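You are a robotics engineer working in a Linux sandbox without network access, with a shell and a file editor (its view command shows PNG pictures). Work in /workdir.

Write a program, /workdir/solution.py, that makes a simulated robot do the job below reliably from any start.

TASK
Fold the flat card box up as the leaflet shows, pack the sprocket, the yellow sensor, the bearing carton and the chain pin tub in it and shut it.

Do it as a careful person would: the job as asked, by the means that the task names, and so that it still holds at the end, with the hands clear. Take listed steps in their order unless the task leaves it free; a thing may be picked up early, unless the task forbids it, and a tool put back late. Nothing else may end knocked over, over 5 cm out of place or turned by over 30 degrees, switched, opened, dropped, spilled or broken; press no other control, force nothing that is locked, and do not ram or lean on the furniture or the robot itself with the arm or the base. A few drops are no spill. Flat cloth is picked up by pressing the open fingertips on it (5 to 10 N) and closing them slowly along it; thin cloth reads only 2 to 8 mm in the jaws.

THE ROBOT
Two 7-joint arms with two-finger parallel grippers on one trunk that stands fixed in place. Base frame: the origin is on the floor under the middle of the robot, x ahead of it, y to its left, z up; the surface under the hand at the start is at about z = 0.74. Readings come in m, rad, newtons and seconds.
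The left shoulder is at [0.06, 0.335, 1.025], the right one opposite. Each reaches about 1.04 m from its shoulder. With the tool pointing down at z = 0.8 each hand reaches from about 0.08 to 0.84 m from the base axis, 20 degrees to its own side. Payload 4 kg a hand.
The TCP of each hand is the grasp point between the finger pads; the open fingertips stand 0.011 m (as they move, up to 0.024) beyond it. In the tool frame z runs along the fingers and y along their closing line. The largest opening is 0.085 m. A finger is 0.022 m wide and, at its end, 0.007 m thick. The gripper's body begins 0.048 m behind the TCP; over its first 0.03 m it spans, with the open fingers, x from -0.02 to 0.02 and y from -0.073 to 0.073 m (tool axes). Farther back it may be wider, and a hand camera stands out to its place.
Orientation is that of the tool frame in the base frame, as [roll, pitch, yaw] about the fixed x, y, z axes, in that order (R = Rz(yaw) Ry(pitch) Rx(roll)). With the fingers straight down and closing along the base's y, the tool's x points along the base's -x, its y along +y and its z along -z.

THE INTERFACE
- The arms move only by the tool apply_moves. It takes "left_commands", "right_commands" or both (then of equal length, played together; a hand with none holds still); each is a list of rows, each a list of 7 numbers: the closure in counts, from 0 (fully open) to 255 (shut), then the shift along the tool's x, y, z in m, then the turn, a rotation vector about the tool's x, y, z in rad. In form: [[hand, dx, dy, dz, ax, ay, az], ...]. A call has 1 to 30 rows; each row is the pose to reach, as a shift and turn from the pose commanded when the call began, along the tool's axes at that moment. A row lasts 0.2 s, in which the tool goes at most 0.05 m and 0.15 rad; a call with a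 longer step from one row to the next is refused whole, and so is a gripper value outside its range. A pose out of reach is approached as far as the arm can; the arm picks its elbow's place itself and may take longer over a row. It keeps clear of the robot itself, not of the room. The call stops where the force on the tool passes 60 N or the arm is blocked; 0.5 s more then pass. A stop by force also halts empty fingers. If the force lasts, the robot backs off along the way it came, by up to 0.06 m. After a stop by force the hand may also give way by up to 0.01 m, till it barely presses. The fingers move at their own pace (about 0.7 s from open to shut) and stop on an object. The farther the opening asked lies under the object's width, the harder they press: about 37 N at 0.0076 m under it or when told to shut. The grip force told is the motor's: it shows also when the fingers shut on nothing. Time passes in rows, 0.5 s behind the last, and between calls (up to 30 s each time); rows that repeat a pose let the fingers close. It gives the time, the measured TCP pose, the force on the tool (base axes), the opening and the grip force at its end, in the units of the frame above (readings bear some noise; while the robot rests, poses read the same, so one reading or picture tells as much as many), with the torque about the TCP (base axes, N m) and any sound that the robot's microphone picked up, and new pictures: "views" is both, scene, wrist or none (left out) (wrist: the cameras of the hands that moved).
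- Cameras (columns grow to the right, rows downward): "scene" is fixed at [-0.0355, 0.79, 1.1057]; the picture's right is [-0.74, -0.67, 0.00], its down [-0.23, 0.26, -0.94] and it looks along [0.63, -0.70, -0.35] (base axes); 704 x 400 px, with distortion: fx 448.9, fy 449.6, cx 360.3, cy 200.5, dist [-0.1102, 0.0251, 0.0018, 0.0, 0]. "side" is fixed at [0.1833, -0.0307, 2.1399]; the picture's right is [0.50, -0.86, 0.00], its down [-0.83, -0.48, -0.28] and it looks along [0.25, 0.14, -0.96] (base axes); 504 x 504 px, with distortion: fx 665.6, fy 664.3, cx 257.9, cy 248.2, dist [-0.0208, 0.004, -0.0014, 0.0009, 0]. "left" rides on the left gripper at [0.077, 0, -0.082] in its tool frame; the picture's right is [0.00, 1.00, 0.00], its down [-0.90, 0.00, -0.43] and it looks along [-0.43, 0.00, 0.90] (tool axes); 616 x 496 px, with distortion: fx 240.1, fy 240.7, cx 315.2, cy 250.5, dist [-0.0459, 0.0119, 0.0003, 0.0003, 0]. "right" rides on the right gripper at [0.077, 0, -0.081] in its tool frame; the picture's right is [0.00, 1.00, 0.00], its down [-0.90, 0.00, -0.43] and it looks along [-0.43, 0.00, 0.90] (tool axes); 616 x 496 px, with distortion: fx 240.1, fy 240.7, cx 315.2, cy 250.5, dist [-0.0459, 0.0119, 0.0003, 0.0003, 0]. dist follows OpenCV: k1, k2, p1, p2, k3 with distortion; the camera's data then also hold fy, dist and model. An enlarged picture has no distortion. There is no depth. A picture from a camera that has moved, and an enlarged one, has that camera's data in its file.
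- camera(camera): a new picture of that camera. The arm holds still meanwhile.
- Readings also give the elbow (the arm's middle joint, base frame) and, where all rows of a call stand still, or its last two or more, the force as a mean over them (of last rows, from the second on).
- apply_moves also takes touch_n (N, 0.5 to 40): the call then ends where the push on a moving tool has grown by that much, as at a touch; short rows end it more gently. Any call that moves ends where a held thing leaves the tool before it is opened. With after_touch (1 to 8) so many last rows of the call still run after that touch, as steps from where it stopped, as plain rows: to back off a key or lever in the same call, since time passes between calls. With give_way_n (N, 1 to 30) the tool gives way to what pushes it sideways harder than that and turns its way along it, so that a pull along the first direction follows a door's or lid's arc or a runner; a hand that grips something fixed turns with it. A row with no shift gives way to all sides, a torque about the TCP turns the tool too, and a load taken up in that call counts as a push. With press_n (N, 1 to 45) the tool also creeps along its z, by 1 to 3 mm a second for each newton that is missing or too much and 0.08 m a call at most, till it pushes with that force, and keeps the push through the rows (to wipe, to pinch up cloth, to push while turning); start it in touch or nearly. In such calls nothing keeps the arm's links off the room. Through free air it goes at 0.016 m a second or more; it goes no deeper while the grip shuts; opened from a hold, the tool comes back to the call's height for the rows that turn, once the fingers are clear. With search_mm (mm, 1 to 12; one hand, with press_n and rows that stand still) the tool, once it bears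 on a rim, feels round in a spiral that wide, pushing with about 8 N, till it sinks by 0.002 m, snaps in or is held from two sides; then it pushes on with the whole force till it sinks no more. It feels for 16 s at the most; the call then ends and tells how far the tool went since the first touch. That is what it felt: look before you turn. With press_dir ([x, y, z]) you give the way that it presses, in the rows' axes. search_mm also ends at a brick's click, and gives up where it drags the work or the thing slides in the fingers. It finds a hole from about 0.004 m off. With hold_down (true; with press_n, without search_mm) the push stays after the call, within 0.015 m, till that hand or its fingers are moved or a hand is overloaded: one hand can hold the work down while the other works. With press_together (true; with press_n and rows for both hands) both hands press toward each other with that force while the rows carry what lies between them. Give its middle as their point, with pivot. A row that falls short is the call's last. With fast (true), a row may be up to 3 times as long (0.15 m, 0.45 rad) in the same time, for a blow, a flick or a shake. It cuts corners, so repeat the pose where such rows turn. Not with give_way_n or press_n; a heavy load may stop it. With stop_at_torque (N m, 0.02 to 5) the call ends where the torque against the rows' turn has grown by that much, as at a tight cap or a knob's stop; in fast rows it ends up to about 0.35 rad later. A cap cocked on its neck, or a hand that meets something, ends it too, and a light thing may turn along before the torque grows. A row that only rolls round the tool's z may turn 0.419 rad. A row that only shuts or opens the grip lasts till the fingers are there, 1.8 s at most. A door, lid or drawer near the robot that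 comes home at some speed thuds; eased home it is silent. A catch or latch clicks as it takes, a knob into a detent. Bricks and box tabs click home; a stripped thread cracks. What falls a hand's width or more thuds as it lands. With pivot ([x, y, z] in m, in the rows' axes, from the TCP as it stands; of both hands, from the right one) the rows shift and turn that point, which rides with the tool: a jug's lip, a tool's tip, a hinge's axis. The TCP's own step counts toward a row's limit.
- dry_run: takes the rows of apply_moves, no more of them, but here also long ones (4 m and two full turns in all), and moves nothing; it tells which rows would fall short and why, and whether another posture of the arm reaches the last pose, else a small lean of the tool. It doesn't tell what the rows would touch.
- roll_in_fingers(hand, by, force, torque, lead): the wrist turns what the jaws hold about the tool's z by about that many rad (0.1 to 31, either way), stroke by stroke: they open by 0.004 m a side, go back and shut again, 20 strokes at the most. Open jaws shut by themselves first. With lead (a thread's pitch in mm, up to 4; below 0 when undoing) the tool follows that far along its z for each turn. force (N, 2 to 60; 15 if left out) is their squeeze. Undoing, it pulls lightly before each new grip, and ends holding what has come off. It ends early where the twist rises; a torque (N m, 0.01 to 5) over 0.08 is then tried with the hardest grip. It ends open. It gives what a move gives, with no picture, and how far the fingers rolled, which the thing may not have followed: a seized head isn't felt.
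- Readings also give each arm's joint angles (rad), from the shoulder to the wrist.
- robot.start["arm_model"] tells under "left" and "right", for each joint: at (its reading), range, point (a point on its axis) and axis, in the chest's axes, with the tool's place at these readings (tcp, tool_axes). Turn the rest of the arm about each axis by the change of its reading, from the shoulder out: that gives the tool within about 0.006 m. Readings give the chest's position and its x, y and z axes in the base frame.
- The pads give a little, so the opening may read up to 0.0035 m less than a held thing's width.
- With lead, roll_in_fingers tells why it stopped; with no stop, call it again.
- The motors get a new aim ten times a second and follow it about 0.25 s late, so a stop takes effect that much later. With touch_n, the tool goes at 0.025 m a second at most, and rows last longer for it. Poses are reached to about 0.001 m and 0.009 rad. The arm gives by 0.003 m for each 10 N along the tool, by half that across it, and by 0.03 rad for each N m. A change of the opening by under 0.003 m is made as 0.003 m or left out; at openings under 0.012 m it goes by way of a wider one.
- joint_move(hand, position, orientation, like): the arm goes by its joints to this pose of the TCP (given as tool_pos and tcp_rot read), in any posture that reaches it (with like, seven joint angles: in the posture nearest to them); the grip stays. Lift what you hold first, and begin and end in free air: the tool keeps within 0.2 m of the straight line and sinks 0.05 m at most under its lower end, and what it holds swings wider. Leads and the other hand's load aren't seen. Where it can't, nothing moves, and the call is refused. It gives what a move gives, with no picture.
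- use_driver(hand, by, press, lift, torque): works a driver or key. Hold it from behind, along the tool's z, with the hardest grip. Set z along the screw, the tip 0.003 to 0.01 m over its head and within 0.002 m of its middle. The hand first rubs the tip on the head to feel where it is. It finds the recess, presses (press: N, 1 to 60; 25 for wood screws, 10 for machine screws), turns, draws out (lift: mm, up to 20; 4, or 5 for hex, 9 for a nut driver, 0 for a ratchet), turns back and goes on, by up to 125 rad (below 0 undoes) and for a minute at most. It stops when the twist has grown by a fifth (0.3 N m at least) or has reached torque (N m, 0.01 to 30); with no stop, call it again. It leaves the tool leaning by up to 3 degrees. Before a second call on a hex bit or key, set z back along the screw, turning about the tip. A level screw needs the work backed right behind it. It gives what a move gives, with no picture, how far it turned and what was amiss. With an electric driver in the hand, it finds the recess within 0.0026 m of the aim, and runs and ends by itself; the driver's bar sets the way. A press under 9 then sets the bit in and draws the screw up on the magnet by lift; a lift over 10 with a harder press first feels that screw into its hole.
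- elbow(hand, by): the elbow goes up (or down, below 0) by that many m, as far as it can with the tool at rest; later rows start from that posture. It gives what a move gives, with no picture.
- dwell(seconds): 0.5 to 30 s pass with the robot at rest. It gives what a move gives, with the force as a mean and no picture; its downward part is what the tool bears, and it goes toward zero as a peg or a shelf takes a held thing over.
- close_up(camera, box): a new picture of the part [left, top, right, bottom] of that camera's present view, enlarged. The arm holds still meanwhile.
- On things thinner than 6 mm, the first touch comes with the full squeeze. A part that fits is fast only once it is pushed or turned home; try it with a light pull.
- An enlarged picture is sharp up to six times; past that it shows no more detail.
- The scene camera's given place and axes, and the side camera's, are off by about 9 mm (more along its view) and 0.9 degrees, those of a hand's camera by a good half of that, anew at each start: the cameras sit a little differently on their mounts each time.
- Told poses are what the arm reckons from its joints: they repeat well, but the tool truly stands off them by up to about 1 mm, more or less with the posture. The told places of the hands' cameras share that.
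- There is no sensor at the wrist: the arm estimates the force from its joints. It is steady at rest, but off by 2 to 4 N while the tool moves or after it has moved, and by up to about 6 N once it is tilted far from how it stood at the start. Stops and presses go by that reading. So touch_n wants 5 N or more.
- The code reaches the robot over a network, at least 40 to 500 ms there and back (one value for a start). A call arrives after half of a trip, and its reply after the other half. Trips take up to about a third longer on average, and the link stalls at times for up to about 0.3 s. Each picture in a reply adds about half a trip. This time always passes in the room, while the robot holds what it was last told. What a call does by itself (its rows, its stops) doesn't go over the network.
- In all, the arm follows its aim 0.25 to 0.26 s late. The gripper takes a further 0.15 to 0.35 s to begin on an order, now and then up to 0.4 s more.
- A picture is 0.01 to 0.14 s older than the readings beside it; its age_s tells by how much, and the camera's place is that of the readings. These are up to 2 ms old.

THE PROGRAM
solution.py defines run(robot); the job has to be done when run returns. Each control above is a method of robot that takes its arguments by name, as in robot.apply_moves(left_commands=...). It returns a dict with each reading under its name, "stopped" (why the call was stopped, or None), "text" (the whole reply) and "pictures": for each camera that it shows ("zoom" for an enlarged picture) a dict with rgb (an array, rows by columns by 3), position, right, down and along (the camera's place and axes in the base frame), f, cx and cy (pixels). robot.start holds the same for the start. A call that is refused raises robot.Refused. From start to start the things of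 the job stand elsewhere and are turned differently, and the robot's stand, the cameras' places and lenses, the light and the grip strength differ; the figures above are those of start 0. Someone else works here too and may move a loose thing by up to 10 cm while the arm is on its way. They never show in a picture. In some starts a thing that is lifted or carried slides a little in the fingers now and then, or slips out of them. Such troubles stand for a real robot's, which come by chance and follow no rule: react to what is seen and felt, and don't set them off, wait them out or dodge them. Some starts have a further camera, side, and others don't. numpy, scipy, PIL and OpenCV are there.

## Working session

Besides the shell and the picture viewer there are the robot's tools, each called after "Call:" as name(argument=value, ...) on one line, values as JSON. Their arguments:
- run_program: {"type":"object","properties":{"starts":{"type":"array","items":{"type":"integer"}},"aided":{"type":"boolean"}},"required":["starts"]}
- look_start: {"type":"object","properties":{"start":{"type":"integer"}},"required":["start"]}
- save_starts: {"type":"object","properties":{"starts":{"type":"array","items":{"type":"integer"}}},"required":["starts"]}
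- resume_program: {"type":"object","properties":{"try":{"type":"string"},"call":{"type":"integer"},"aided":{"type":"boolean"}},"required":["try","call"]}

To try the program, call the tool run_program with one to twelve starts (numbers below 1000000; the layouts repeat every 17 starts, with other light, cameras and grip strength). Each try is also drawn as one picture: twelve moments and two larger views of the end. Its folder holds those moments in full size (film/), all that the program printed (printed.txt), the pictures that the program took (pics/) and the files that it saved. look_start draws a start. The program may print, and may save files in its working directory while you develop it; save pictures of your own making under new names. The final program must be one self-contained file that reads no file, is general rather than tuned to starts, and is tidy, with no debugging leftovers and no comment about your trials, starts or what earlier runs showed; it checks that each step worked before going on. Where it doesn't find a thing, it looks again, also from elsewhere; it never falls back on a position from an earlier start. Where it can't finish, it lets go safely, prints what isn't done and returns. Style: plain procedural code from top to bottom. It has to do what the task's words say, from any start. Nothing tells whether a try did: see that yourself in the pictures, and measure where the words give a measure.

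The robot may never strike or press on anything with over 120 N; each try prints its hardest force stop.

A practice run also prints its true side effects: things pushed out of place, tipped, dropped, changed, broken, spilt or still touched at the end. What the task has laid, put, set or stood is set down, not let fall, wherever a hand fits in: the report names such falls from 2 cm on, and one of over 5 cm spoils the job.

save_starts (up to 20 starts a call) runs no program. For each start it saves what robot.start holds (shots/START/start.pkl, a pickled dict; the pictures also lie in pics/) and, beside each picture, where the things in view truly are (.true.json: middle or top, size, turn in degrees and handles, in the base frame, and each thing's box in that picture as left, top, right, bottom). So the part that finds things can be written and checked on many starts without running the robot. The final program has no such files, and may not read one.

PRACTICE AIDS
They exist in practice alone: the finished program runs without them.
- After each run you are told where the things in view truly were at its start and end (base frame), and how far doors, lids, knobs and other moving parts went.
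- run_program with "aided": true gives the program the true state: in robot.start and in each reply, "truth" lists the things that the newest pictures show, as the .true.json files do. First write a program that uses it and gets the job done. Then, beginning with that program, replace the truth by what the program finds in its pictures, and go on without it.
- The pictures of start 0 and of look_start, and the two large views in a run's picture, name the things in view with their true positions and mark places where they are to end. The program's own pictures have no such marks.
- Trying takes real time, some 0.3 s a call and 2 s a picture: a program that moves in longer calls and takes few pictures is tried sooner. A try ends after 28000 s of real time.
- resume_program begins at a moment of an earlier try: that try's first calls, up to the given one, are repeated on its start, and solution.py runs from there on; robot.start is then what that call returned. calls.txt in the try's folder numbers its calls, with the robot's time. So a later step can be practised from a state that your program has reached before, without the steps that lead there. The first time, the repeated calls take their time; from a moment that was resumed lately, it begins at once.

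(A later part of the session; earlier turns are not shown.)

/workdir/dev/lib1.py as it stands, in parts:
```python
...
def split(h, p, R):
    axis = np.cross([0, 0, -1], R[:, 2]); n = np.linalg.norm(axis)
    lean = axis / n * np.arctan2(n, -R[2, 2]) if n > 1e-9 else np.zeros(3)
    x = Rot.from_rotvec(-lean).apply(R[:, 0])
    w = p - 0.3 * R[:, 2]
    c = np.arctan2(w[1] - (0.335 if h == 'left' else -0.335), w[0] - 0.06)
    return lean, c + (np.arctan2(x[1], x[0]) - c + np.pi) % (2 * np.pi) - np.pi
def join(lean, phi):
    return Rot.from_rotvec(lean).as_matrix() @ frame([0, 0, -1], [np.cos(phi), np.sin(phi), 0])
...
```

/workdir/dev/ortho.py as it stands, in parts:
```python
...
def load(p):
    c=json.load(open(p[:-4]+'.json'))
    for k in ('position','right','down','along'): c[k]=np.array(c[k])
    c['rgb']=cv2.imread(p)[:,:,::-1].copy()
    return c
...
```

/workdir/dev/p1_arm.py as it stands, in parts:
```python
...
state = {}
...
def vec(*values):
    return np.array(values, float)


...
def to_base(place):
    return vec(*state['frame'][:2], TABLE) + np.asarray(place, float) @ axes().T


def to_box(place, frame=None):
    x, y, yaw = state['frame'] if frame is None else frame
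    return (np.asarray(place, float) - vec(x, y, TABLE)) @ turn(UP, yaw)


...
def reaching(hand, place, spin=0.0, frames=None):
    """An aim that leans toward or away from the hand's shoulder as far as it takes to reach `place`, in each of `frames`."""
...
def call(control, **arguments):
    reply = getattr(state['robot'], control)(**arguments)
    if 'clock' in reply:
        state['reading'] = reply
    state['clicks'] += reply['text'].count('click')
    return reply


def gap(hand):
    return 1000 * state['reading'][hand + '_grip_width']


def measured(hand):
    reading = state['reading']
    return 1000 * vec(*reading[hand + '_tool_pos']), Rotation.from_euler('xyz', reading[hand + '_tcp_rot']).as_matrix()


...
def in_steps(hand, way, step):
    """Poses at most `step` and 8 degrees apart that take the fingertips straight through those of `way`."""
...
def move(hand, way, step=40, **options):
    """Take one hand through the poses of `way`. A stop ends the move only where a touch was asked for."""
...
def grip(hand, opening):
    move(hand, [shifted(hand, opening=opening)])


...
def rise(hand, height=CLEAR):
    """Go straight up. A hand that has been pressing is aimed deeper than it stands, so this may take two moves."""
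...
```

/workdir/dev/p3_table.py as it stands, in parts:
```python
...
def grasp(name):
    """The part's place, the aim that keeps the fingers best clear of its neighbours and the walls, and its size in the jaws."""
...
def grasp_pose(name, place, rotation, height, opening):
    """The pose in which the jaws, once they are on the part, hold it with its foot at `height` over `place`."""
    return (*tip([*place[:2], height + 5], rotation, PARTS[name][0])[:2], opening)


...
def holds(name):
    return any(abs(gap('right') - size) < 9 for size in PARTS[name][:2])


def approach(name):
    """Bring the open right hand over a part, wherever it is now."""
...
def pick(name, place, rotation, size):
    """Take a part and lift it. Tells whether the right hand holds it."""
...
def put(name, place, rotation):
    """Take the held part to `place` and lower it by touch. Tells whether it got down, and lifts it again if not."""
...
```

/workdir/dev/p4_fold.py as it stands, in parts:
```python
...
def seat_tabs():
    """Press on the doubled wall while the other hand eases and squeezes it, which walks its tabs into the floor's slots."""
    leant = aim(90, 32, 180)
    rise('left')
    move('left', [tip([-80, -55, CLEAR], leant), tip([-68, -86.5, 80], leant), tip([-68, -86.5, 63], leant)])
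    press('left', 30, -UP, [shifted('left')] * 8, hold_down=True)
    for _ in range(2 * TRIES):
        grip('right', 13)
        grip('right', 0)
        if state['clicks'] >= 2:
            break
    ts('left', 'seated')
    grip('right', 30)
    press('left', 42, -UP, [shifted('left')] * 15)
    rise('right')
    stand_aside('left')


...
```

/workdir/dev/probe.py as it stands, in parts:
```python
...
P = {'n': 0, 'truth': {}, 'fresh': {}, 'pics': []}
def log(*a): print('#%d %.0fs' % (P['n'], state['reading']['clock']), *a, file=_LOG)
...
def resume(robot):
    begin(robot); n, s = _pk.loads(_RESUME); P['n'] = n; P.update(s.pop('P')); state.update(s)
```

```bash
cd /workdir && ./lg | grep -v "moved" | cut -c1-230; ls runs/071_start116/pics | grep png | tail -6
```

```text
== runs/071_start116
#549 1045s start [('chain', array([104.7, -306.7, 13 ]), 0), ('beari', array([48.2, -382.6, 10 ]), 0), ('flat ', array([-5.8, 79.9, 1 ]), 0)] [39.6 -34 4.8] [-2.3, 0.9, 1.4] 46.9 43.14456782300809
#551 1048s open [('chain', array([104.7, -306.7, 13 ]), 0), ('beari', array([48.2, -382.6, 10 ]), 0), ('flat ', array([-5.9, 80.9, 1 ]), 0)] [74 30.9 6.5] [-0.1, 0.7, -0.3] 57.5 43.14456782300809
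#553 1049s up [('chain', array([104.7, -306.7, 13 ]), 0), ('beari', array([48.2, -382.6, 10 ]), 0), ('flat ', array([-5.9, 80.9, 1 ]), 0)] [73.7 30.7 20.6] [0, 2.5, -2] 57.5 43.14456782300809
#555 1050s up [('chain', array([104.7, -306.7, 13 ]), 0), ('beari', array([48.2, -382.6, 10 ]), 0), ('flat ', array([-5.9, 80.9, 1 ]), 0)] [73 29.8 36.7] [0.8, 1.3, -1.7] 57.5 43.14456782300809
#557 1052s up [('chain', array([104.7, -306.7, 13 ]), 0), ('beari', array([48.2, -382.6, 10 ]), 0), ('flat ', array([-5.9, 80.9, 1 ]), 0)] [72.7 29.6 52.4] [-0.1, -0.4, -2.6] 57.5 43.14456782300809
#559 1052s up [('chain', array([104.7, -306.7, 13 ]), 0), ('beari', array([48.2, -382.6, 10 ]), 0), ('flat ', array([-5.9, 80.9, 1 ]), 0)] [72 28.9 66.9] [0.1, -0.2, -0.5] 57.5 43.14456782300809
607_right.png
609_right.png
611_right.png
613_right.png
615_right.png
617_right.png
```

```bash
cd /workdir && ./mk probe && cp -r dev bak/dev_072
```

```text
ok
```

Call:
run_program(starts=[131,119,121,122,123,125])

```text
start 131: the program ran to its end; ended at 970 s after 406 calls; force stops 0; side effects: none; picture: runs/072_start131/film.png
truly, at the start (base frame, m): flat card box middle [0.586, 0.368, 0.741], turned -31.0 degrees; sprocket middle [0.463, 0.122, 0.752], turned -173.0 degrees; flat card box inside top [0.587, 0.369, 0.743], turned -31.0 degrees; yellow sensor middle [0.497, -0.22, 0.75], turned -152.0 degrees; bearing carton middle [0.522, 0.033, 0.75], turned -41.0 degrees; chain pin tub middle [0.601, -0.07, 0.753], turned 93.0 degrees; flat card box front wall middle [0.527, 0.269, 0.741], turned to -0.0 degrees (shut 90.0, open 0.0); flat card box wall top middle [0.513, 0.245, 0.741], turned to -0.0 degrees (shut 90.0, open 0.0); flat card box left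 side middle [0.487, 0.427, 0.741], turned to 0.0 degrees (shut 90.0, open 0.0); flat card box left front ear middle [0.427, 0.326, 0.741], turned to -0.0 degrees (shut 90.0, open 0.0); flat card box inner wall middle [0.499, 0.222, 0.741], turned to 0.0 degrees (shut 90.0, open 0.0); flat card box right side middle [0.685, 0.309, 0.741], turned to 0.0 degrees (shut 90.0, open 0.0); flat card box right front ear middle [0.625, 0.208, 0.741], turned to -0.0 degrees (shut 90.0, open 0.0); flat card box back wall middle [0.645, 0.467, 0.741], turned to -0.0 degrees (shut 90.0, open 0.0); flat card box left back ear middle [0.546, 0.526, 0.741], turned to 0.0 degrees (shut 90.0, open 0.0); flat card box right back ear middle [0.744, 0.408, 0.741], turned to 0.0 degrees (shut 90.0, open 0.0)
truly, at the end (base frame, m): flat card box middle [0.535, 0.098, 0.741], turned -1.0 degrees; flat card box inside top [0.535, 0.099, 0.743], turned -1.0 degrees; yellow sensor middle [0.577, 0.138, 0.753], turned -91.0 degrees; bearing carton middle [0.5, 0.061, 0.753], turned 90.0 degrees; chain pin tub middle [0.575, 0.064, 0.756], turned 137.0 degrees; flat card box left front ear middle [0.471, 0.01, 0.766], turned to 89.6 degrees (shut 90.0, open 0.0); flat card box wall top middle [0.533, 0.009, 0.789], turned to 94.1 degrees (shut 90.0, open 0.0); flat card box front wall middle [0.533, 0.006, 0.766], turned to 89.4 degrees (shut 90.0, open 0.0); flat card box inner wall middle [0.533, 0.013, 0.765], turned to 85.1 degrees (shut 90.0, open 0.0); flat card box lid flap middle [0.533, 0.017, 0.766], turned to 85.8 degrees (shut 90.0, open 0.0); flat card box left back ear middle [0.471, 0.187, 0.766], turned to 89.4 degrees (shut 90.0, open 0.0); flat card box back wall middle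 [0.536, 0.19, 0.766], turned to 87.4 degrees (shut 90.0, open 0.0); flat card box left side middle [0.443, 0.099, 0.766], turned to 89.7 degrees (shut 90.0, open 0.0); flat card box right back ear middle [0.601, 0.185, 0.766], turned to 89.4 degrees (shut 90.0, open 0.0); flat card box left lid wing middle [0.448, 0.103, 0.769], turned to 89.6 degrees (shut 90.0, open 0.0); flat card box lid middle [0.535, 0.105, 0.787], turned to 93.9 degrees (shut 90.0, open 0.0)
truly, parts that move: flat card box front wall turns from 90 (shut) to 0 (open) degrees: -0 at the start, -0.1 to 90.5 on the way, 89.4 at the end; flat card box wall top turns from 90 (shut) to 0 (open) degrees: -0 at the start, -0.1 to 94.6 on the way, 94.1 at the end; flat card box left side turns from 90 (shut) to 0 (open) degrees: 0 at the start, 0 to 144.6 on the way, 89.7 at the end; flat card box left front ear turns from 90 (shut) to 0 (open) degrees: -0 at the start, -23.6 to 160.7 on the way, 89.6 at the end; flat card box inner wall turns from 90 (shut) to 0 (open) degrees: 0 at the start, -1 to 112.1 on the way, 85.1 at the end; flat card box right side turns from 90 (shut) to 0 (open) degrees: 0 at the start, 0 to 143.3 on the way, 89.7 at the end; flat card box right front ear turns from 90 (shut) to 0 (open) degrees: -0 at the start, -20.2 to 158.1 on the way, 89.6 at the end; flat card box back wall turns from 90 (shut) to 0 (open) degrees: -0 at the start, -1.9 to 87.4 on the way, 87.4 at the end
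The box is folded, packed and shut.

start 119: the program ran to its end; ended at 813 s after 378 calls; force stops 0; side effects: none; picture: runs/072_start119/film.png
truly, at the start (base frame, m): flat card box middle [0.524, 0.112, 0.741], turned 34.0 degrees; sprocket middle [0.779, -0.047, 0.752], turned 47.0 degrees; flat card box inside top [0.523, 0.113, 0.743], turned 34.0 degrees; yellow sensor middle [0.587, -0.145, 0.75], turned -126.0 degrees; bearing carton middle [0.432, -0.214, 0.75], turned -14.0 degrees; chain pin tub middle [0.563, -0.245, 0.753], turned -176.0 degrees; flat card box back wall middle [0.46, 0.208, 0.741], turned to -0.0 degrees (shut 90.0, open 0.0); flat card box right side middle [0.62, 0.176, 0.741], turned to 0.0 degrees (shut 90.0, open 0.0); flat card box right back ear middle [0.556, 0.272, 0.741], turned to 0.0 degrees (shut 90.0, open 0.0); flat card box left side middle [0.427, 0.048, 0.741], turned to 0.0 degrees (shut 90.0, open 0.0); flat card box left back ear middle [0.364, 0.144, 0.741], turned to 0.0 degrees (shut 90.0, open 0.0); flat card box front wall middle [0.588, 0.015, 0.741], turned to -0.0 degrees (shut 90.0, open 0.0); flat card box lid middle [0.398, 0.3, 0.741], turned to -0.0 degrees (shut 90.0, open 0.0); flat card box right front ear middle [0.685, 0.078, 0.741], turned to -0.0 degrees (shut 90.0, open 0.0); flat card box wall top middle [0.603, -0.007, 0.741], turned to -0.0 degrees (shut 90.0, open 0.0); flat card box right lid wing middle [0.485, 0.361, 0.741], turned to 0.0 degrees (shut 90.0, open 0.0)
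truly, at the end (base frame, m): flat card box middle [0.531, 0.098, 0.741], turned 1.0 degrees; sprocket middle [0.6, 0.015, 0.802], turned 54.0 degrees; flat card box inside top [0.531, 0.1, 0.743], turned 1.0 degrees; yellow sensor middle [0.653, -0.207, 0.75], turned 124.0 degrees; bearing carton middle [0.432, -0.214, 0.75], turned -14.0 degrees; chain pin tub middle [0.563, -0.245, 0.753], turned -176.0 degrees; flat card box lid flap middle [0.528, 0.377, 0.875], turned to 64.7 degrees (shut 90.0, open 0.0); flat card box left lid wing middle [0.441, 0.297, 0.829], turned to 89.2 degrees (shut 90.0, open 0.0); flat card box lid middle [0.528, 0.305, 0.811], turned to -1.2 degrees (shut 90.0, open 0.0); flat card box right lid wing middle [0.615, 0.299, 0.829], turned to 91.4 degrees (shut 90.0, open 0.0); flat card box left front ear middle [0.469, 0.009, 0.766], turned to 89.6 degrees (shut 90.0, open 0.0); flat card box wall top middle [0.531, 0.009, 0.789], turned to 94.5 degrees (shut 90.0, open 0.0); flat card box front wall middle [0.531, 0.006, 0.766], turned to 89.4 degrees (shut 90.0, open 0.0); flat card box inner wall middle [0.531, 0.013, 0.765], turned to 84.7 degrees (shut 90.0, open 0.0); flat card box left back ear middle [0.465, 0.186, 0.766], turned to 89.8 degrees (shut 90.0, open 0.0); flat card box back wall middle [0.529, 0.21, 0.754], turned to 31.9 degrees (shut 90.0, open 0.0)
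truly, parts that move: flat card box back wall turns from 90 (shut) to 0 (open) degrees: -0 at the start, -2 to 78.6 on the way, 31.9 at the end; flat card box right side turns from 90 (shut) to 0 (open) degrees: 0 at the start, 0 to 143.5 on the way, 89.7 at the end; flat card box right back ear turns from 90 (shut) to 0 (open) degrees: 0 at the start, -20.7 to 156.7 on the way, 90 at the end; flat card box left side turns from 90 (shut) to 0 (open) degrees: 0 at the start, 0 to 143.9 on the way, 89.7 at the end; flat card box left back ear turns from 90 (shut) to 0 (open) degrees: 0 at the start, -21.9 to 158.1 on the way, 89.8 at the end; flat card box front wall turns from 90 (shut) to 0 (open) degrees: -0 at the start, -0.1 to 90.5 on the way, 89.4 at the end; flat card box lid turns from 90 (shut) to 0 (open) degrees: -0 at the start, -1.2 to 2.8 on the way, -1.2 at the end; flat card box right front ear turns from 90 (shut) to 0 (open) degrees: -0 at the start, -20.7 to 158.4 on the way, 89.6 at the end
Trouble with packing the parts: the sprocket cannot be found.
Trouble with packing the parts: the sprocket cannot be found.
Not done: packing the parts, shutting the box.

start 121: the program ran to its end; ended at 971 s after 387 calls; force stops 0; side effects: none; picture: runs/072_start121/film.png
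truly, at the start (base frame, m): flat card box middle [0.527, 0.2, 0.741], turned 4.0 degrees; sprocket middle [0.433, -0.311, 0.752], turned -90.0 degrees; flat card box inside top [0.527, 0.202, 0.743], turned 4.0 degrees; yellow sensor middle [0.431, -0.173, 0.75], turned 37.0 degrees; bearing carton middle [0.556, -0.098, 0.75], turned -93.0 degrees; chain pin tub middle [0.528, -0.235, 0.753], turned -155.0 degrees; flat card box front wall middle [0.535, 0.084, 0.741], turned to -0.0 degrees (shut 90.0, open 0.0); flat card box wall top middle [0.537, 0.057, 0.741], turned to -0.0 degrees (shut 90.0, open 0.0); flat card box inner wall middle [0.539, 0.03, 0.741], turned to 0.0 degrees (shut 90.0, open 0.0); flat card box left front ear middle [0.42, 0.074, 0.741], turned to -0.0 degrees (shut 90.0, open 0.0); flat card box left side middle [0.411, 0.191, 0.741], turned to 0.0 degrees (shut 90.0, open 0.0); flat card box right front ear middle [0.65, 0.091, 0.741], turned to -0.0 degrees (shut 90.0, open 0.0); flat card box right side middle [0.642, 0.208, 0.741], turned to 0.0 degrees (shut 90.0, open 0.0); flat card box back wall middle [0.518, 0.315, 0.741], turned to -0.0 degrees (shut 90.0, open 0.0); flat card box left back ear middle [0.403, 0.306, 0.741], turned to 0.0 degrees (shut 90.0, open 0.0); flat card box right back ear middle [0.633, 0.323, 0.741], turned to 0.0 degrees (shut 90.0, open 0.0)
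truly, at the end (base frame, m): flat card box middle [0.501, 0.14, 0.741], turned -2.0 degrees; sprocket middle [0.461, 0.18, 0.755], turned -46.0 degrees; flat card box inside top [0.501, 0.142, 0.743], turned -2.0 degrees; yellow sensor middle [0.539, 0.181, 0.753], turned 89.0 degrees; bearing carton middle [0.464, 0.106, 0.753], turned -2.0 degrees; chain pin tub middle [0.541, 0.107, 0.756], turned -112.0 degrees; flat card box left back ear middle [0.439, 0.23, 0.766], turned to 89.4 degrees (shut 90.0, open 0.0); flat card box back wall middle [0.503, 0.233, 0.766], turned to 87.4 degrees (shut 90.0, open 0.0); flat card box wall top middle [0.498, 0.052, 0.789], turned to 94.2 degrees (shut 90.0, open 0.0); flat card box right back ear middle [0.568, 0.227, 0.766], turned to 89.4 degrees (shut 90.0, open 0.0); flat card box left front ear middle [0.436, 0.053, 0.766], turned to 89.6 degrees (shut 90.0, open 0.0); flat card box front wall middle [0.498, 0.048, 0.766], turned to 89.4 degrees (shut 90.0, open 0.0); flat card box inner wall middle [0.498, 0.055, 0.765], turned to 84.9 degrees (shut 90.0, open 0.0); flat card box lid flap middle [0.498, 0.06, 0.768], turned to 86.3 degrees (shut 90.0, open 0.0); flat card box left lid wing middle [0.414, 0.147, 0.77], turned to 90.1 degrees (shut 90.0, open 0.0); flat card box lid middle [0.501, 0.147, 0.788], turned to 93.3 degrees (shut 90.0, open 0.0)
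truly, parts that move: flat card box front wall turns from 90 (shut) to 0 (open) degrees: -0 at the start, -0.1 to 90.7 on the way, 89.4 at the end; flat card box wall top turns from 90 (shut) to 0 (open) degrees: -0 at the start, -0.2 to 95.9 on the way, 94.2 at the end; flat card box inner wall turns from 90 (shut) to 0 (open) degrees: 0 at the start, 0 to 110.6 on the way, 84.9 at the end; flat card box left front ear turns from 90 (shut) to 0 (open) degrees: -0 at the start, -26 to 158.7 on the way, 89.6 at the end; flat card box left side turns from 90 (shut) to 0 (open) degrees: 0 at the start, 0 to 145.4 on the way, 89.7 at the end; flat card box right front ear turns from 90 (shut) to 0 (open) degrees: -0 at the start, -18.1 to 159.1 on the way, 89.6 at the end; flat card box right side turns from 90 (shut) to 0 (open) degrees: 0 at the start, 0 to 142.5 on the way, 89.7 at the end; flat card box back wall turns from 90 (shut) to 0 (open) degrees: -0 at the start, -2 to 87.4 on the way, 87.4 at the end
The box is folded, packed and shut.

start 122: the program ran to its end; ended at 819 s after 372 calls; force stops 0; side effects: none; picture: runs/072_start122/film.png
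truly, at the start (base frame, m): flat card box middle [0.399, 0.15, 0.741], turned -23.0 degrees; sprocket middle [0.647, -0.079, 0.752], turned 9.0 degrees; flat card box inside top [0.399, 0.151, 0.743], turned -23.0 degrees; yellow sensor middle [0.311, -0.225, 0.75], turned 96.0 degrees; bearing carton middle [0.417, -0.088, 0.75], turned 38.0 degrees; chain pin tub middle [0.419, -0.177, 0.753], turned 0.0 degrees; flat card box right side middle [0.505, 0.105, 0.741], turned to 0.0 degrees (shut 90.0, open 0.0); flat card box right front ear middle [0.459, -0.003, 0.741], turned to -0.0 degrees (shut 90.0, open 0.0); flat card box front wall middle [0.353, 0.043, 0.741], turned to -0.0 degrees (shut 90.0, open 0.0); flat card box wall top middle [0.343, 0.018, 0.741], turned to -0.0 degrees (shut 90.0, open 0.0); flat card box right back ear middle [0.55, 0.211, 0.741], turned to 0.0 degrees (shut 90.0, open 0.0); flat card box back wall middle [0.444, 0.256, 0.741], turned to -0.0 degrees (shut 90.0, open 0.0); flat card box inner wall middle [0.332, -0.007, 0.741], turned to 0.0 degrees (shut 90.0, open 0.0); flat card box left side middle [0.292, 0.195, 0.741], turned to 0.0 degrees (shut 90.0, open 0.0); flat card box left front ear middle [0.246, 0.087, 0.741], turned to -0.0 degrees (shut 90.0, open 0.0); flat card box left back ear middle [0.337, 0.301, 0.741], turned to 0.0 degrees (shut 90.0, open 0.0)
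truly, at the end (base frame, m): flat card box middle [0.496, 0.136, 0.741], turned -1.0 degrees; sprocket middle [0.456, 0.172, 0.755], turned 60.0 degrees; flat card box inside top [0.496, 0.138, 0.743], turned -1.0 degrees; yellow sensor middle [0.53, 0.176, 0.753], turned 89.0 degrees; bearing carton middle [0.459, 0.1, 0.753], turned 179.0 degrees; chain pin tub middle [0.536, 0.101, 0.756], turned 44.0 degrees; flat card box left back ear middle [0.432, 0.225, 0.766], turned to 89.4 degrees (shut 90.0, open 0.0); flat card box back wall middle [0.497, 0.229, 0.766], turned to 87.4 degrees (shut 90.0, open 0.0); flat card box wall top middle [0.494, 0.047, 0.789], turned to 94.4 degrees (shut 90.0, open 0.0); flat card box left front ear middle [0.432, 0.048, 0.766], turned to 89.6 degrees (shut 90.0, open 0.0); flat card box right back ear middle [0.562, 0.224, 0.766], turned to 89.4 degrees (shut 90.0, open 0.0); flat card box front wall middle [0.494, 0.044, 0.766], turned to 89.4 degrees (shut 90.0, open 0.0); flat card box inner wall middle [0.495, 0.051, 0.765], turned to 84.7 degrees (shut 90.0, open 0.0); flat card box lid flap middle [0.495, 0.056, 0.768], turned to 86.5 degrees (shut 90.0, open 0.0); flat card box lid middle [0.496, 0.143, 0.789], turned to 93.1 degrees (shut 90.0, open 0.0); flat card box right front ear middle [0.557, 0.047, 0.766], turned to 89.6 degrees (shut 90.0, open 0.0)
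truly, parts that move: flat card box right side turns from 90 (shut) to 0 (open) degrees: 0 at the start, 0 to 143.6 on the way, 89.7 at the end; flat card box right front ear turns from 90 (shut) to 0 (open) degrees: -0 at the start, -21.1 to 159.1 on the way, 89.6 at the end; flat card box front wall turns from 90 (shut) to 0 (open) degrees: -0 at the start, -0.1 to 90.5 on the way, 89.4 at the end; flat card box wall top turns from 90 (shut) to 0 (open) degrees: -0 at the start, -0.2 to 95.2 on the way, 94.4 at the end; flat card box right back ear turns from 90 (shut) to 0 (open) degrees: 0 at the start, -21.1 to 157.3 on the way, 89.4 at the end; flat card box back wall turns from 90 (shut) to 0 (open) degrees: -0 at the start, -1.9 to 87.4 on the way, 87.4 at the end; flat card box inner wall turns from 90 (shut) to 0 (open) degrees: 0 at the start, 0 to 107.6 on the way, 84.7 at the end; flat card box left side turns from 90 (shut) to 0 (open) degrees: 0 at the start, 0 to 144.9 on the way, 89.7 at the end
The box is folded, packed and shut.

start 123: the program ran to its end; ended at 946 s after 382 calls; force stops 0; side effects: none; picture: runs/072_start123/film.png
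truly, at the start (base frame, m): flat card box middle [0.468, 0.154, 0.741], turned -9.0 degrees; sprocket middle [0.304, -0.171, 0.752], turned 46.0 degrees; flat card box inside top [0.468, 0.156, 0.743], turned -9.0 degrees; yellow sensor middle [0.442, -0.372, 0.75], turned -66.0 degrees; bearing carton middle [0.439, -0.1, 0.75], turned -109.0 degrees; chain pin tub middle [0.403, -0.204, 0.753], turned 39.0 degrees; flat card box right side middle [0.583, 0.137, 0.741], turned to 0.0 degrees (shut 90.0, open 0.0); flat card box back wall middle [0.485, 0.269, 0.741], turned to -0.0 degrees (shut 90.0, open 0.0); flat card box right back ear middle [0.599, 0.251, 0.741], turned to 0.0 degrees (shut 90.0, open 0.0); flat card box front wall middle [0.451, 0.04, 0.741], turned to -0.0 degrees (shut 90.0, open 0.0); flat card box right front ear middle [0.565, 0.021, 0.741], turned to -0.0 degrees (shut 90.0, open 0.0); leaflet middle [0.767, 0.11, 0.873], turned -92.0 degrees; flat card box wall top middle [0.447, 0.013, 0.741], turned to -0.0 degrees (shut 90.0, open 0.0); flat card box left side middle [0.354, 0.172, 0.741], turned to 0.0 degrees (shut 90.0, open 0.0); flat card box inner wall middle [0.443, -0.014, 0.741], turned to 0.0 degrees (shut 90.0, open 0.0); flat card box left back ear middle [0.371, 0.285, 0.741], turned to 0.0 degrees (shut 90.0, open 0.0)
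truly, at the end (base frame, m): flat card box middle [0.501, 0.142, 0.741], turned -2.0 degrees; sprocket middle [0.462, 0.182, 0.755], turned 89.0 degrees; flat card box inside top [0.501, 0.143, 0.743], turned -2.0 degrees; yellow sensor middle [0.546, 0.181, 0.753], turned -92.0 degrees; bearing carton middle [0.464, 0.108, 0.753], turned -3.0 degrees; chain pin tub middle [0.54, 0.108, 0.756], turned 81.0 degrees; flat card box left back ear middle [0.439, 0.232, 0.766], turned to 89.4 degrees (shut 90.0, open 0.0); flat card box back wall middle [0.504, 0.234, 0.766], turned to 87.4 degrees (shut 90.0, open 0.0); flat card box wall top middle [0.497, 0.053, 0.79], turned to 90.4 degrees (shut 90.0, open 0.0); flat card box right back ear middle [0.569, 0.228, 0.766], turned to 89.4 degrees (shut 90.0, open 0.0); flat card box left front ear middle [0.435, 0.056, 0.766], turned to 89.6 degrees (shut 90.0, open 0.0); flat card box front wall middle [0.497, 0.05, 0.766], turned to 89.4 degrees (shut 90.0, open 0.0); flat card box inner wall middle [0.498, 0.057, 0.766], turned to 88.7 degrees (shut 90.0, open 0.0); flat card box lid flap middle [0.498, 0.061, 0.768], turned to 86.5 degrees (shut 90.0, open 0.0); flat card box left lid wing middle [0.414, 0.149, 0.77], turned to 90.2 degrees (shut 90.0, open 0.0); flat card box lid middle [0.501, 0.149, 0.789], turned to 93.1 degrees (shut 90.0, open 0.0)
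truly, parts that move: flat card box right side turns from 90 (shut) to 0 (open) degrees: 0 at the start, 0 to 142.7 on the way, 89.3 at the end; flat card box back wall turns from 90 (shut) to 0 (open) degrees: -0 at the start, -1.9 to 87.4 on the way, 87.4 at the end; flat card box right back ear turns from 90 (shut) to 0 (open) degrees: 0 at the start, -18.6 to 156 on the way, 89.4 at the end; flat card box front wall turns from 90 (shut) to 0 (open) degrees: -0 at the start, -0.1 to 90.6 on the way, 89.4 at the end; flat card box right front ear turns from 90 (shut) to 0 (open) degrees: -0 at the start, -18.7 to 158.6 on the way, 89.6 at the end; flat card box wall top turns from 90 (shut) to 0 (open) degrees: -0 at the start, -0.1 to 92.4 on the way, 90.4 at the end; flat card box left side turns from 90 (shut) to 0 (open) degrees: 0 at the start, -0.1 to 146.5 on the way, 89.3 at the end; flat card box inner wall turns from 90 (shut) to 0 (open) degrees: 0 at the start, 0 to 125.8 on the way, 88.7 at the end
The box is folded, packed and shut.

start 125: the program ran to its end; ended at 870 s after 366 calls; force stops 0; side effects: none; picture: runs/072_start125/film.png
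truly, at the start (base frame, m): flat card box middle [0.491, 0.168, 0.741], turned 41.0 degrees; sprocket middle [0.438, -0.298, 0.752], turned -139.0 degrees; flat card box inside top [0.49, 0.169, 0.743], turned 41.0 degrees; yellow sensor middle [0.608, -0.114, 0.75], turned -76.0 degrees; bearing carton middle [0.492, -0.114, 0.75], turned -27.0 degrees; chain pin tub middle [0.35, -0.246, 0.753], turned -160.0 degrees; flat card box front wall middle [0.567, 0.08, 0.741], turned to -0.0 degrees (shut 90.0, open 0.0); flat card box wall top middle [0.585, 0.059, 0.741], turned to -0.0 degrees (shut 90.0, open 0.0); flat card box right side middle [0.579, 0.243, 0.741], turned to 0.0 degrees (shut 90.0, open 0.0); flat card box left side middle [0.404, 0.092, 0.741], turned to 0.0 degrees (shut 90.0, open 0.0); flat card box inner wall middle [0.602, 0.039, 0.741], turned to 0.0 degrees (shut 90.0, open 0.0); flat card box right front ear middle [0.656, 0.154, 0.741], turned to -0.0 degrees (shut 90.0, open 0.0); flat card box left front ear middle [0.48, 0.003, 0.741], turned to -0.0 degrees (shut 90.0, open 0.0); flat card box back wall middle [0.416, 0.256, 0.741], turned to -0.0 degrees (shut 90.0, open 0.0); flat card box right back ear middle [0.504, 0.33, 0.741], turned to 0.0 degrees (shut 90.0, open 0.0); flat card box left back ear middle [0.329, 0.18, 0.741], turned to 0.0 degrees (shut 90.0, open 0.0)
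truly, at the end (base frame, m): flat card box middle [0.503, 0.135, 0.741], turned 0.0 degrees; sprocket middle [0.462, 0.172, 0.755], turned -94.0 degrees; flat card box inside top [0.503, 0.137, 0.743], turned 0.0 degrees; yellow sensor middle [0.543, 0.177, 0.753], turned -90.0 degrees; bearing carton middle [0.468, 0.099, 0.753], turned 0.0 degrees; chain pin tub middle [0.544, 0.105, 0.756], turned -115.0 degrees; flat card box left back ear middle [0.438, 0.223, 0.766], turned to 89.4 degrees (shut 90.0, open 0.0); flat card box back wall middle [0.503, 0.228, 0.766], turned to 87.4 degrees (shut 90.0, open 0.0); flat card box wall top middle [0.504, 0.047, 0.789], turned to 94.4 degrees (shut 90.0, open 0.0); flat card box left front ear middle [0.441, 0.047, 0.766], turned to 89.6 degrees (shut 90.0, open 0.0); flat card box right back ear middle [0.567, 0.224, 0.766], turned to 89.4 degrees (shut 90.0, open 0.0); flat card box front wall middle [0.504, 0.044, 0.766], turned to 89.4 degrees (shut 90.0, open 0.0); flat card box inner wall middle [0.504, 0.051, 0.765], turned to 84.7 degrees (shut 90.0, open 0.0); flat card box lid flap middle [0.504, 0.055, 0.77], turned to 86.9 degrees (shut 90.0, open 0.0); flat card box lid middle [0.503, 0.142, 0.789], turned to 92.7 degrees (shut 90.0, open 0.0); flat card box left lid wing middle [0.416, 0.139, 0.771], turned to 89.3 degrees (shut 90.0, open 0.0)
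truly, parts that move: flat card box front wall turns from 90 (shut) to 0 (open) degrees: -0 at the start, -0.1 to 90.5 on the way, 89.4 at the end; flat card box wall top turns from 90 (shut) to 0 (open) degrees: -0 at the start, -0.2 to 95.5 on the way, 94.4 at the end; flat card box right side turns from 90 (shut) to 0 (open) degrees: 0 at the start, 0 to 139.8 on the way, 89.7 at the end; flat card box left side turns from 90 (shut) to 0 (open) degrees: 0 at the start, 0 to 144.6 on the way, 89.7 at the end; flat card box inner wall turns from 90 (shut) to 0 (open) degrees: 0 at the start, -0.5 to 111.3 on the way, 84.7 at the end; flat card box right front ear turns from 90 (shut) to 0 (open) degrees: -0 at the start, -10.9 to 159.1 on the way, 89.6 at the end; flat card box left front ear turns from 90 (shut) to 0 (open) degrees: -0 at the start, -23.7 to 159.4 on the way, 89.6 at the end; flat card box back wall turns from 90 (shut) to 0 (open) degrees: -0 at the start, -2 to 87.4 on the way, 87.4 at the end
The box is folded, packed and shut.
```

```bash
cd /workdir && cat > sm <<'E'
#!/usr/bin/env python3
# sm [run prefix] : compact summary of unusual events
import sys,glob,re
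runs=sorted(glob.glob('/workdir/runs/*')); n=sys.argv[1] if sys.argv[1:] else runs[-1].split('/')[-1][:3]
for d in sorted(glob.glob(f'/workdir/runs/{n}*')):
    L=open(d+'/log.txt').read().split('\n'); out=[]; ang={}
    for l in L:
        t=l.split(' ',2)
        if len(t)<3: continue
        m=t[2]
        if m.startswith('inspect'):
            for k,v in re.findall(r'(\w+)~(-?[\d.]+)',m): ang.setdefault(k,[]).append(str(round(float(v))))
        if 'LOST' in m or 'RAISED' in m or ' False' in m or 'out of reach' in m or 'force stop' in m or ('says' in m and 'click' not in m and 'force on the tool changed' not in m): out.append(t[0]+' '+re.sub(r'\s+',' ',m)[:75].replace('says: stopped in row','STOP').replace('the held thing left the tool','left'))
    gaps=[re.search(r'w([\d.]+)',l).group(1) for l in L if re.search(r' (shut|upright) r tip',l)]
    print('==',d.split('/')[-1],'slides',sum('inspect r' in l for l in L[:next((i for i,l in enumerate(L) if 'NS~' in l),0)]),'gaps',gaps,'clicks',sum(l.count('click') for l in L),' '.join(k+':'+','.join(v) for k,v in ang.items()))
    for o in out: print('   ',o)
E
chmod +x sm; ./sm
```

```text
== 072_start119 slides 2 gaps ['17.9', '9.1'] clicks 2 NS:-1,15,84 FS:0,18,83,86 NBE:96 FBE:104 NFE:97 FFE:99 WT:20 FW:47,91,1,27,89 NW:-1,12,92 tuck:-2,7,63 BW:31
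    #289  STOP 4 (right hand): left; 
    #290 put sprocket False z66.0
    #294 carry sprocket False to [489. 134.] off [ 288. -185.] 
    #303 pick sprocket False w0.0 g18 
    #307 carry sprocket False to [489. 134.] off [ 238. -159.] 
    #320  STOP 8 (right hand): left; 
    #321 put sprocket False z66.3
    #325 carry sprocket False to [489. 134.] off [208. -77.] 
    #351 carry RAISED the sprocket cannot be found
    #375 carry RAISED the sprocket cannot be found
== 072_start121 slides 2 gaps ['18.0', '9.3'] clicks 2 NS:-1,14,86 FS:0,20,83,84 NBE:94 FBE:99 NFE:98 FFE:100 WT:10 FW:47,89,0,29,92 NW:-2,-2,-1,-2,-1,5,97 tuck:-2,11,61 BW:26
== 072_start122 slides 2 gaps ['18.4', '9.2'] clicks 2 NS:-1,14,85 FS:0,22,82,84 NBE:93 FBE:97 NFE:93 FFE:108 WT:15 FW:44,87,0,25,89 NW:0,16,93 tuck:-1,14,62 BW:33
    #194  STOP 16 (right hand): left; 
== 072_start123 slides 1 gaps ['15.1', '43.2', '12.7'] clicks 2 NS:-1,-2,-1,14,86 FS:0,21,83,84 NBE:94 FBE:107 NFE:98 FFE:100 WT:14 FW:47,42,88,-2,30,92 NW:-1,12,91 tuck:-4,7,61 BW:32
    #183  STOP 18 (right hand): left; 
    #201  STOP 18 (right hand): left; 
== 072_start125 slides 2 gaps ['18.0', '9.3'] clicks 2 NS:-1,15,84 FS:0,21,83 NBE:92 FBE:101 NFE:93 FFE:100 WT:12 FW:46,90,2,24,92 NW:-1,13,92 tuck:-2,12,64 BW:29
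    #188  STOP 13 (right hand): left; 
== 072_start131 slides 3 gaps ['18.1', '9.2'] clicks 2 NS:-1,14,85 FS:0,21,83,85 NBE:92 FBE:96 NFE:97 FFE:99 WT:11 FW:46,87,0,24,93 NW:-1,15,92 tuck:-3,9,66 BW:30
    #86 inspect r LOST [558.6 143.1 0.2] 
```

```bash
cd /workdir && ./lg 072_start119 . 500 | grep -n "pick\|put\|carry\|STOP\|survey\|work_place" | cut -c1-150; python3 - <<'E'
import pickle,glob,cv2,numpy as np
M=pickle.load(open('runs/072_start119/meta.pkl','rb'))
F=sorted(glob.glob('runs/072_start119/pics/*.png'),key=lambda f:int(f.split('/')[-1].split('_')[0]))
F=[f for f in F if not f.split('/')[-1].startswith('000')]
print(len(M),len(F))
sel=[(m['n'],f) for m,f in zip(M,F) if 280<=m['n']<=332]
print([n for n,_ in sel])
ims=[cv2.putText(cv2.resize(cv2.imread(f),(330,266)),str(n),(5,20),0,0.7,(0,255,255),2) for n,f in sel][:16]
while len(ims)%4: ims.append(ims[0]*0)
cv2.imwrite('tmp/m.png',np.vstack([np.hstack(ims[i:i+4]) for i in range(0,len(ims),4)]))
E
```

```text
2:#14 35s survey [528 114.1 33.4] {'yel': [588, -137], 'spr': [787, -42], 'bea': [438, -211], 'cha': [563, -243]}
5:#27 62s work_place [510 85 0]
6:#33 76s pick yellow sensor True w31.9 g22 
7:#35 82s put yellow sensor True z4.5
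8:#39 86s carry yellow sensor True to [655 -205] off [-1 0] 
51:#272 656s carry l tip [-84 96 146] F [3 -1 -7] w3.0 g18 
54:#288 689s pick sprocket True w53.2 g22 
55:#289 690s STOP 4 (right hand): left; 
56:#290 694s put sprocket False z66.0
57:#294 698s carry sprocket False to [489 134] off [288 -185] 
59:#303 710s pick sprocket False w0.0 g18 
60:#307 715s carry sprocket False to [489 134] off [238 -159] 
62:#319 730s pick sprocket True w53.6 g23 
63:#320 732s STOP 8 (right hand): left; 
64:#321 735s put sprocket False z66.3
65:#325 739s carry sprocket False to [489 134] off [208 -77] 
67:#351 774s carry RAISED the sprocket cannot be found
69:#375 808s carry RAISED the sprocket cannot be found
76 76
[282, 284, 294, 296, 298, 300, 307, 309, 311, 313, 315, 325, 327, 329, 331]
```

View /workdir/tmp/m.png

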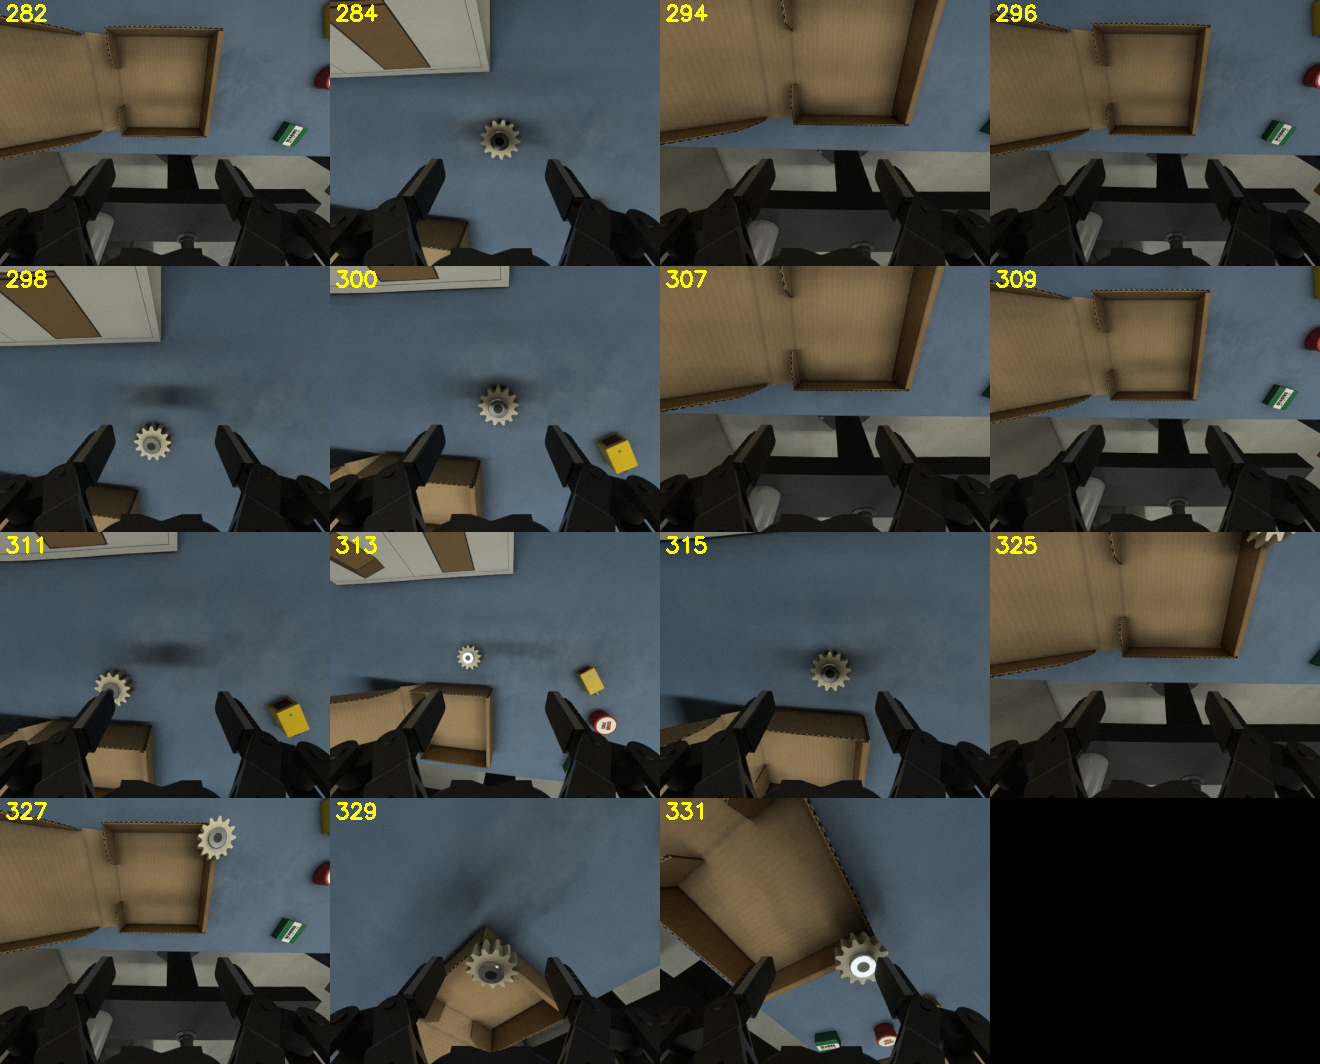

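```bash
cd /workdir && sed -i "s/press('left', 42, -UP/press('left', 36, -UP/" dev/p4_fold.py && cat > dev/r1.py <<'E'
def run(robot):
    resume(robot)
    P['truth'] = {'x': 1}
    name = 'sprocket'
    def w(tag):
        call('camera', camera='right'); T = P['truth']; t = T[name]; p, R = measured('right')
        log(tag, P['fresh'][name] == P['n'], 'in tool', (1000 * vec(*t['centre']) - p) @ R, 'tilt', t['tilt'], 'yaw', t['yaw'], 'w%.1f g%.0f' % (gap('right'), state['reading']['right_grip_force']), state['reading']['right_force'], 'lean %.0f' % np.degrees(np.arccos(-R[2, 2])))
    for k in range(4):
        approach(name)
        place, rotation, size = grasp(name); w('hover %s' % to_base(place))
        ok = pick(name, place, rotation, size); w('lifted')
        if not ok:
            grip('right', 70); continue
        goal = to_box([690 + 30 * (k % 2), -100 + 40 * (k % 2), 740])
        for pose in in_steps('right', [grasp_pose(name, goal, reaching('right', goal, 45), 65, 0)], 25):
            move('right', [pose]); w('row')
            if not holds(name): break
        put(name, place, rotation); grip('right', 62); rise('right')
E
./mk 072_start119 282
```

```text
ok
```

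Call:
resume_program(try="072_start119", call=282, aided=true)

```text
start 119: the program ran to its end; ended at 745 s after 62 calls; force stops 0; side effects: sprocket was let fall 2 cm into its place; picture: runs/073_start119/film.png
truly, at the start (base frame, m): flat card box middle [0.524, 0.112, 0.741], turned 34.0 degrees; sprocket middle [0.779, -0.047, 0.752], turned 47.0 degrees; flat card box inside top [0.523, 0.113, 0.743], turned 34.0 degrees; yellow sensor middle [0.587, -0.145, 0.75], turned -126.0 degrees; bearing carton middle [0.432, -0.214, 0.75], turned -14.0 degrees; chain pin tub middle [0.563, -0.245, 0.753], turned -176.0 degrees; flat card box back wall middle [0.46, 0.208, 0.741], turned to -0.0 degrees (shut 90.0, open 0.0); flat card box right side middle [0.62, 0.176, 0.741], turned to 0.0 degrees (shut 90.0, open 0.0); flat card box right back ear middle [0.556, 0.272, 0.741], turned to 0.0 degrees (shut 90.0, open 0.0); flat card box left side middle [0.427, 0.048, 0.741], turned to 0.0 degrees (shut 90.0, open 0.0); flat card box left back ear middle [0.364, 0.144, 0.741], turned to 0.0 degrees (shut 90.0, open 0.0); flat card box front wall middle [0.588, 0.015, 0.741], turned to -0.0 degrees (shut 90.0, open 0.0); flat card box lid middle [0.398, 0.3, 0.741], turned to -0.0 degrees (shut 90.0, open 0.0); flat card box right front ear middle [0.685, 0.078, 0.741], turned to -0.0 degrees (shut 90.0, open 0.0); flat card box wall top middle [0.603, -0.007, 0.741], turned to -0.0 degrees (shut 90.0, open 0.0); flat card box right lid wing middle [0.485, 0.361, 0.741], turned to 0.0 degrees (shut 90.0, open 0.0)
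truly, at the end (base frame, m): flat card box middle [0.531, 0.098, 0.741], turned 1.0 degrees; sprocket middle [0.763, -0.057, 0.752], turned 51.0 degrees; flat card box inside top [0.531, 0.1, 0.743], turned 1.0 degrees; yellow sensor middle [0.653, -0.207, 0.75], turned 124.0 degrees; bearing carton middle [0.432, -0.214, 0.75], turned -14.0 degrees; chain pin tub middle [0.563, -0.245, 0.753], turned -176.0 degrees; flat card box right front ear middle [0.594, 0.01, 0.766], turned to 89.6 degrees (shut 90.0, open 0.0); flat card box lid flap middle [0.528, 0.377, 0.875], turned to 64.7 degrees (shut 90.0, open 0.0); flat card box right side middle [0.622, 0.099, 0.766], turned to 89.7 degrees (shut 90.0, open 0.0); flat card box wall top middle [0.532, 0.009, 0.789], turned to 94.5 degrees (shut 90.0, open 0.0); flat card box front wall middle [0.532, 0.006, 0.766], turned to 89.4 degrees (shut 90.0, open 0.0); flat card box inner wall middle [0.532, 0.013, 0.765], turned to 84.7 degrees (shut 90.0, open 0.0); flat card box left lid wing middle [0.441, 0.297, 0.829], turned to 89.2 degrees (shut 90.0, open 0.0); flat card box lid middle [0.528, 0.305, 0.811], turned to -1.2 degrees (shut 90.0, open 0.0); leaflet middle [0.96, 0.181, 0.873], turned -89.0 degrees; flat card box right back ear middle [0.594, 0.187, 0.766], turned to 90.0 degrees (shut 90.0, open 0.0)
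truly, parts that move: flat card box back wall turns from 90 (shut) to 0 (open) degrees: -0 at the start, -2 to 78.6 on the way, 31.9 at the end; flat card box right side turns from 90 (shut) to 0 (open) degrees: 0 at the start, 0 to 143.5 on the way, 89.7 at the end; flat card box right back ear turns from 90 (shut) to 0 (open) degrees: 0 at the start, -20.7 to 156.7 on the way, 90 at the end; flat card box left side turns from 90 (shut) to 0 (open) degrees: 0 at the start, 0 to 143.9 on the way, 89.7 at the end; flat card box left back ear turns from 90 (shut) to 0 (open) degrees: 0 at the start, -21.9 to 158.1 on the way, 89.8 at the end; flat card box front wall turns from 90 (shut) to 0 (open) degrees: -0 at the start, -0.1 to 90.5 on the way, 89.4 at the end; flat card box lid turns from 90 (shut) to 0 (open) degrees: -0 at the start, -1.2 to 2.8 on the way, -1.2 at the end; flat card box right front ear turns from 90 (shut) to 0 (open) degrees: -0 at the start, -20.7 to 158.4 on the way, 89.6 at the end
```

```bash
cd /workdir && ./lg | grep -v "moved" | cut -c1-150
```

```text
== runs/073_start119
#285 681s hover [779.5 -47.1 740 ] True in tool [-10.7 4.7 83.2] tilt 0 yaw 47.0 w85.1 g0 [1.8, 1, 1.9] lean 15
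#289 688s pick sprocket True w53.2 g22 vis err [2 1] tilt 0
#290 688s lifted True in tool [2.7 -0.7 13.2] tilt 0 yaw 47.0 w53.2 g22 [1, -0.3, -1] lean 15
#292 690s row True in tool [1.3 -0.3 13.7] tilt 2 yaw 54.0 w53.2 g22 [0.7, 0.8, 0.7] lean 13
#293 691s STOP 1 (right hand): left; 
#295 692s row True in tool [-1.8 -0.3 79.2] tilt 0 yaw 60.0 w0.0 g17 [1.2, 1, 1] lean 11
#296 693s put sprocket False z65.9
#303 698s hover [762.8 -59.5 740 ] True in tool [-13.3 5.3 82.2] tilt 0 yaw 60.0 w85.1 g0 [1.5, 0, 2.1] lean 12
#307 706s pick sprocket True w53.2 g22 vis err [1 2] tilt 0
#308 706s lifted True in tool [1.5 0.5 14.2] tilt 0 yaw 60.0 w53.2 g22 [0.6, 0.9, -0.9] lean 12
#310 707s row True in tool [0.7 0.2 14.2] tilt 1 yaw 67.0 w53.2 g23 [0.1, 0.3, -0.1] lean 11
#312 708s row True in tool [1 -0.1 14.1] tilt 3 yaw 74.0 w53.2 g23 [-0.2, 1.8, 0.9] lean 10
#314 709s row True in tool [0.7 0.7 13.7] tilt 5 yaw 82.0 w53.2 g22 [1.6, 0.6, -0.5] lean 9
#316 710s row True in tool [0.7 0 14.1] tilt 6 yaw 89.0 w53.2 g23 [3.5, 0.2, 0.7] lean 8
#318 711s row True in tool [0.9 0.3 14.3] tilt 7 yaw 97.0 w53.2 g22 [1.7, 0.3, 0.6] lean 7
#320 712s row True in tool [0.7 -0 13.4] tilt 9 yaw 105.0 w53.2 g23 [0.6, -0.9, 1] lean 6
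#322 718s put sprocket True z1.7
#327 722s hover [763.2 -60.3 740 ] True in tool [-13.7 5.7 82.6] tilt 0 yaw 60.0 w84.7 g0 [1.7, 1.5, 1.3] lean 12
#331 730s STOP 3 (right hand): left; 
#332 731s pick sprocket False w0.0 g18 vis err [-6 -2] tilt 0
#333 731s lifted True in tool [-5.3 2.1 78.9] tilt 0 yaw 64.0 w0.0 g18 [-0.1, 1.2, 1.2] lean 12
#337 734s hover [769.6 -58.9 740 ] True in tool [-7 2.9 83.4] tilt 0 yaw 64.0 w85.1 g0 [1.1, 0.5, 1.4] lean 12
#341 741s STOP 3 (right hand): left; 
#342 742s pick sprocket False w0.0 g19 vis err [7 -2] tilt 0
#343 742s lifted True in tool [-20.3 3.3 75 ] tilt 0 yaw 51.0 w0.0 g19 [2, 0.6, 0.5] lean 15
```

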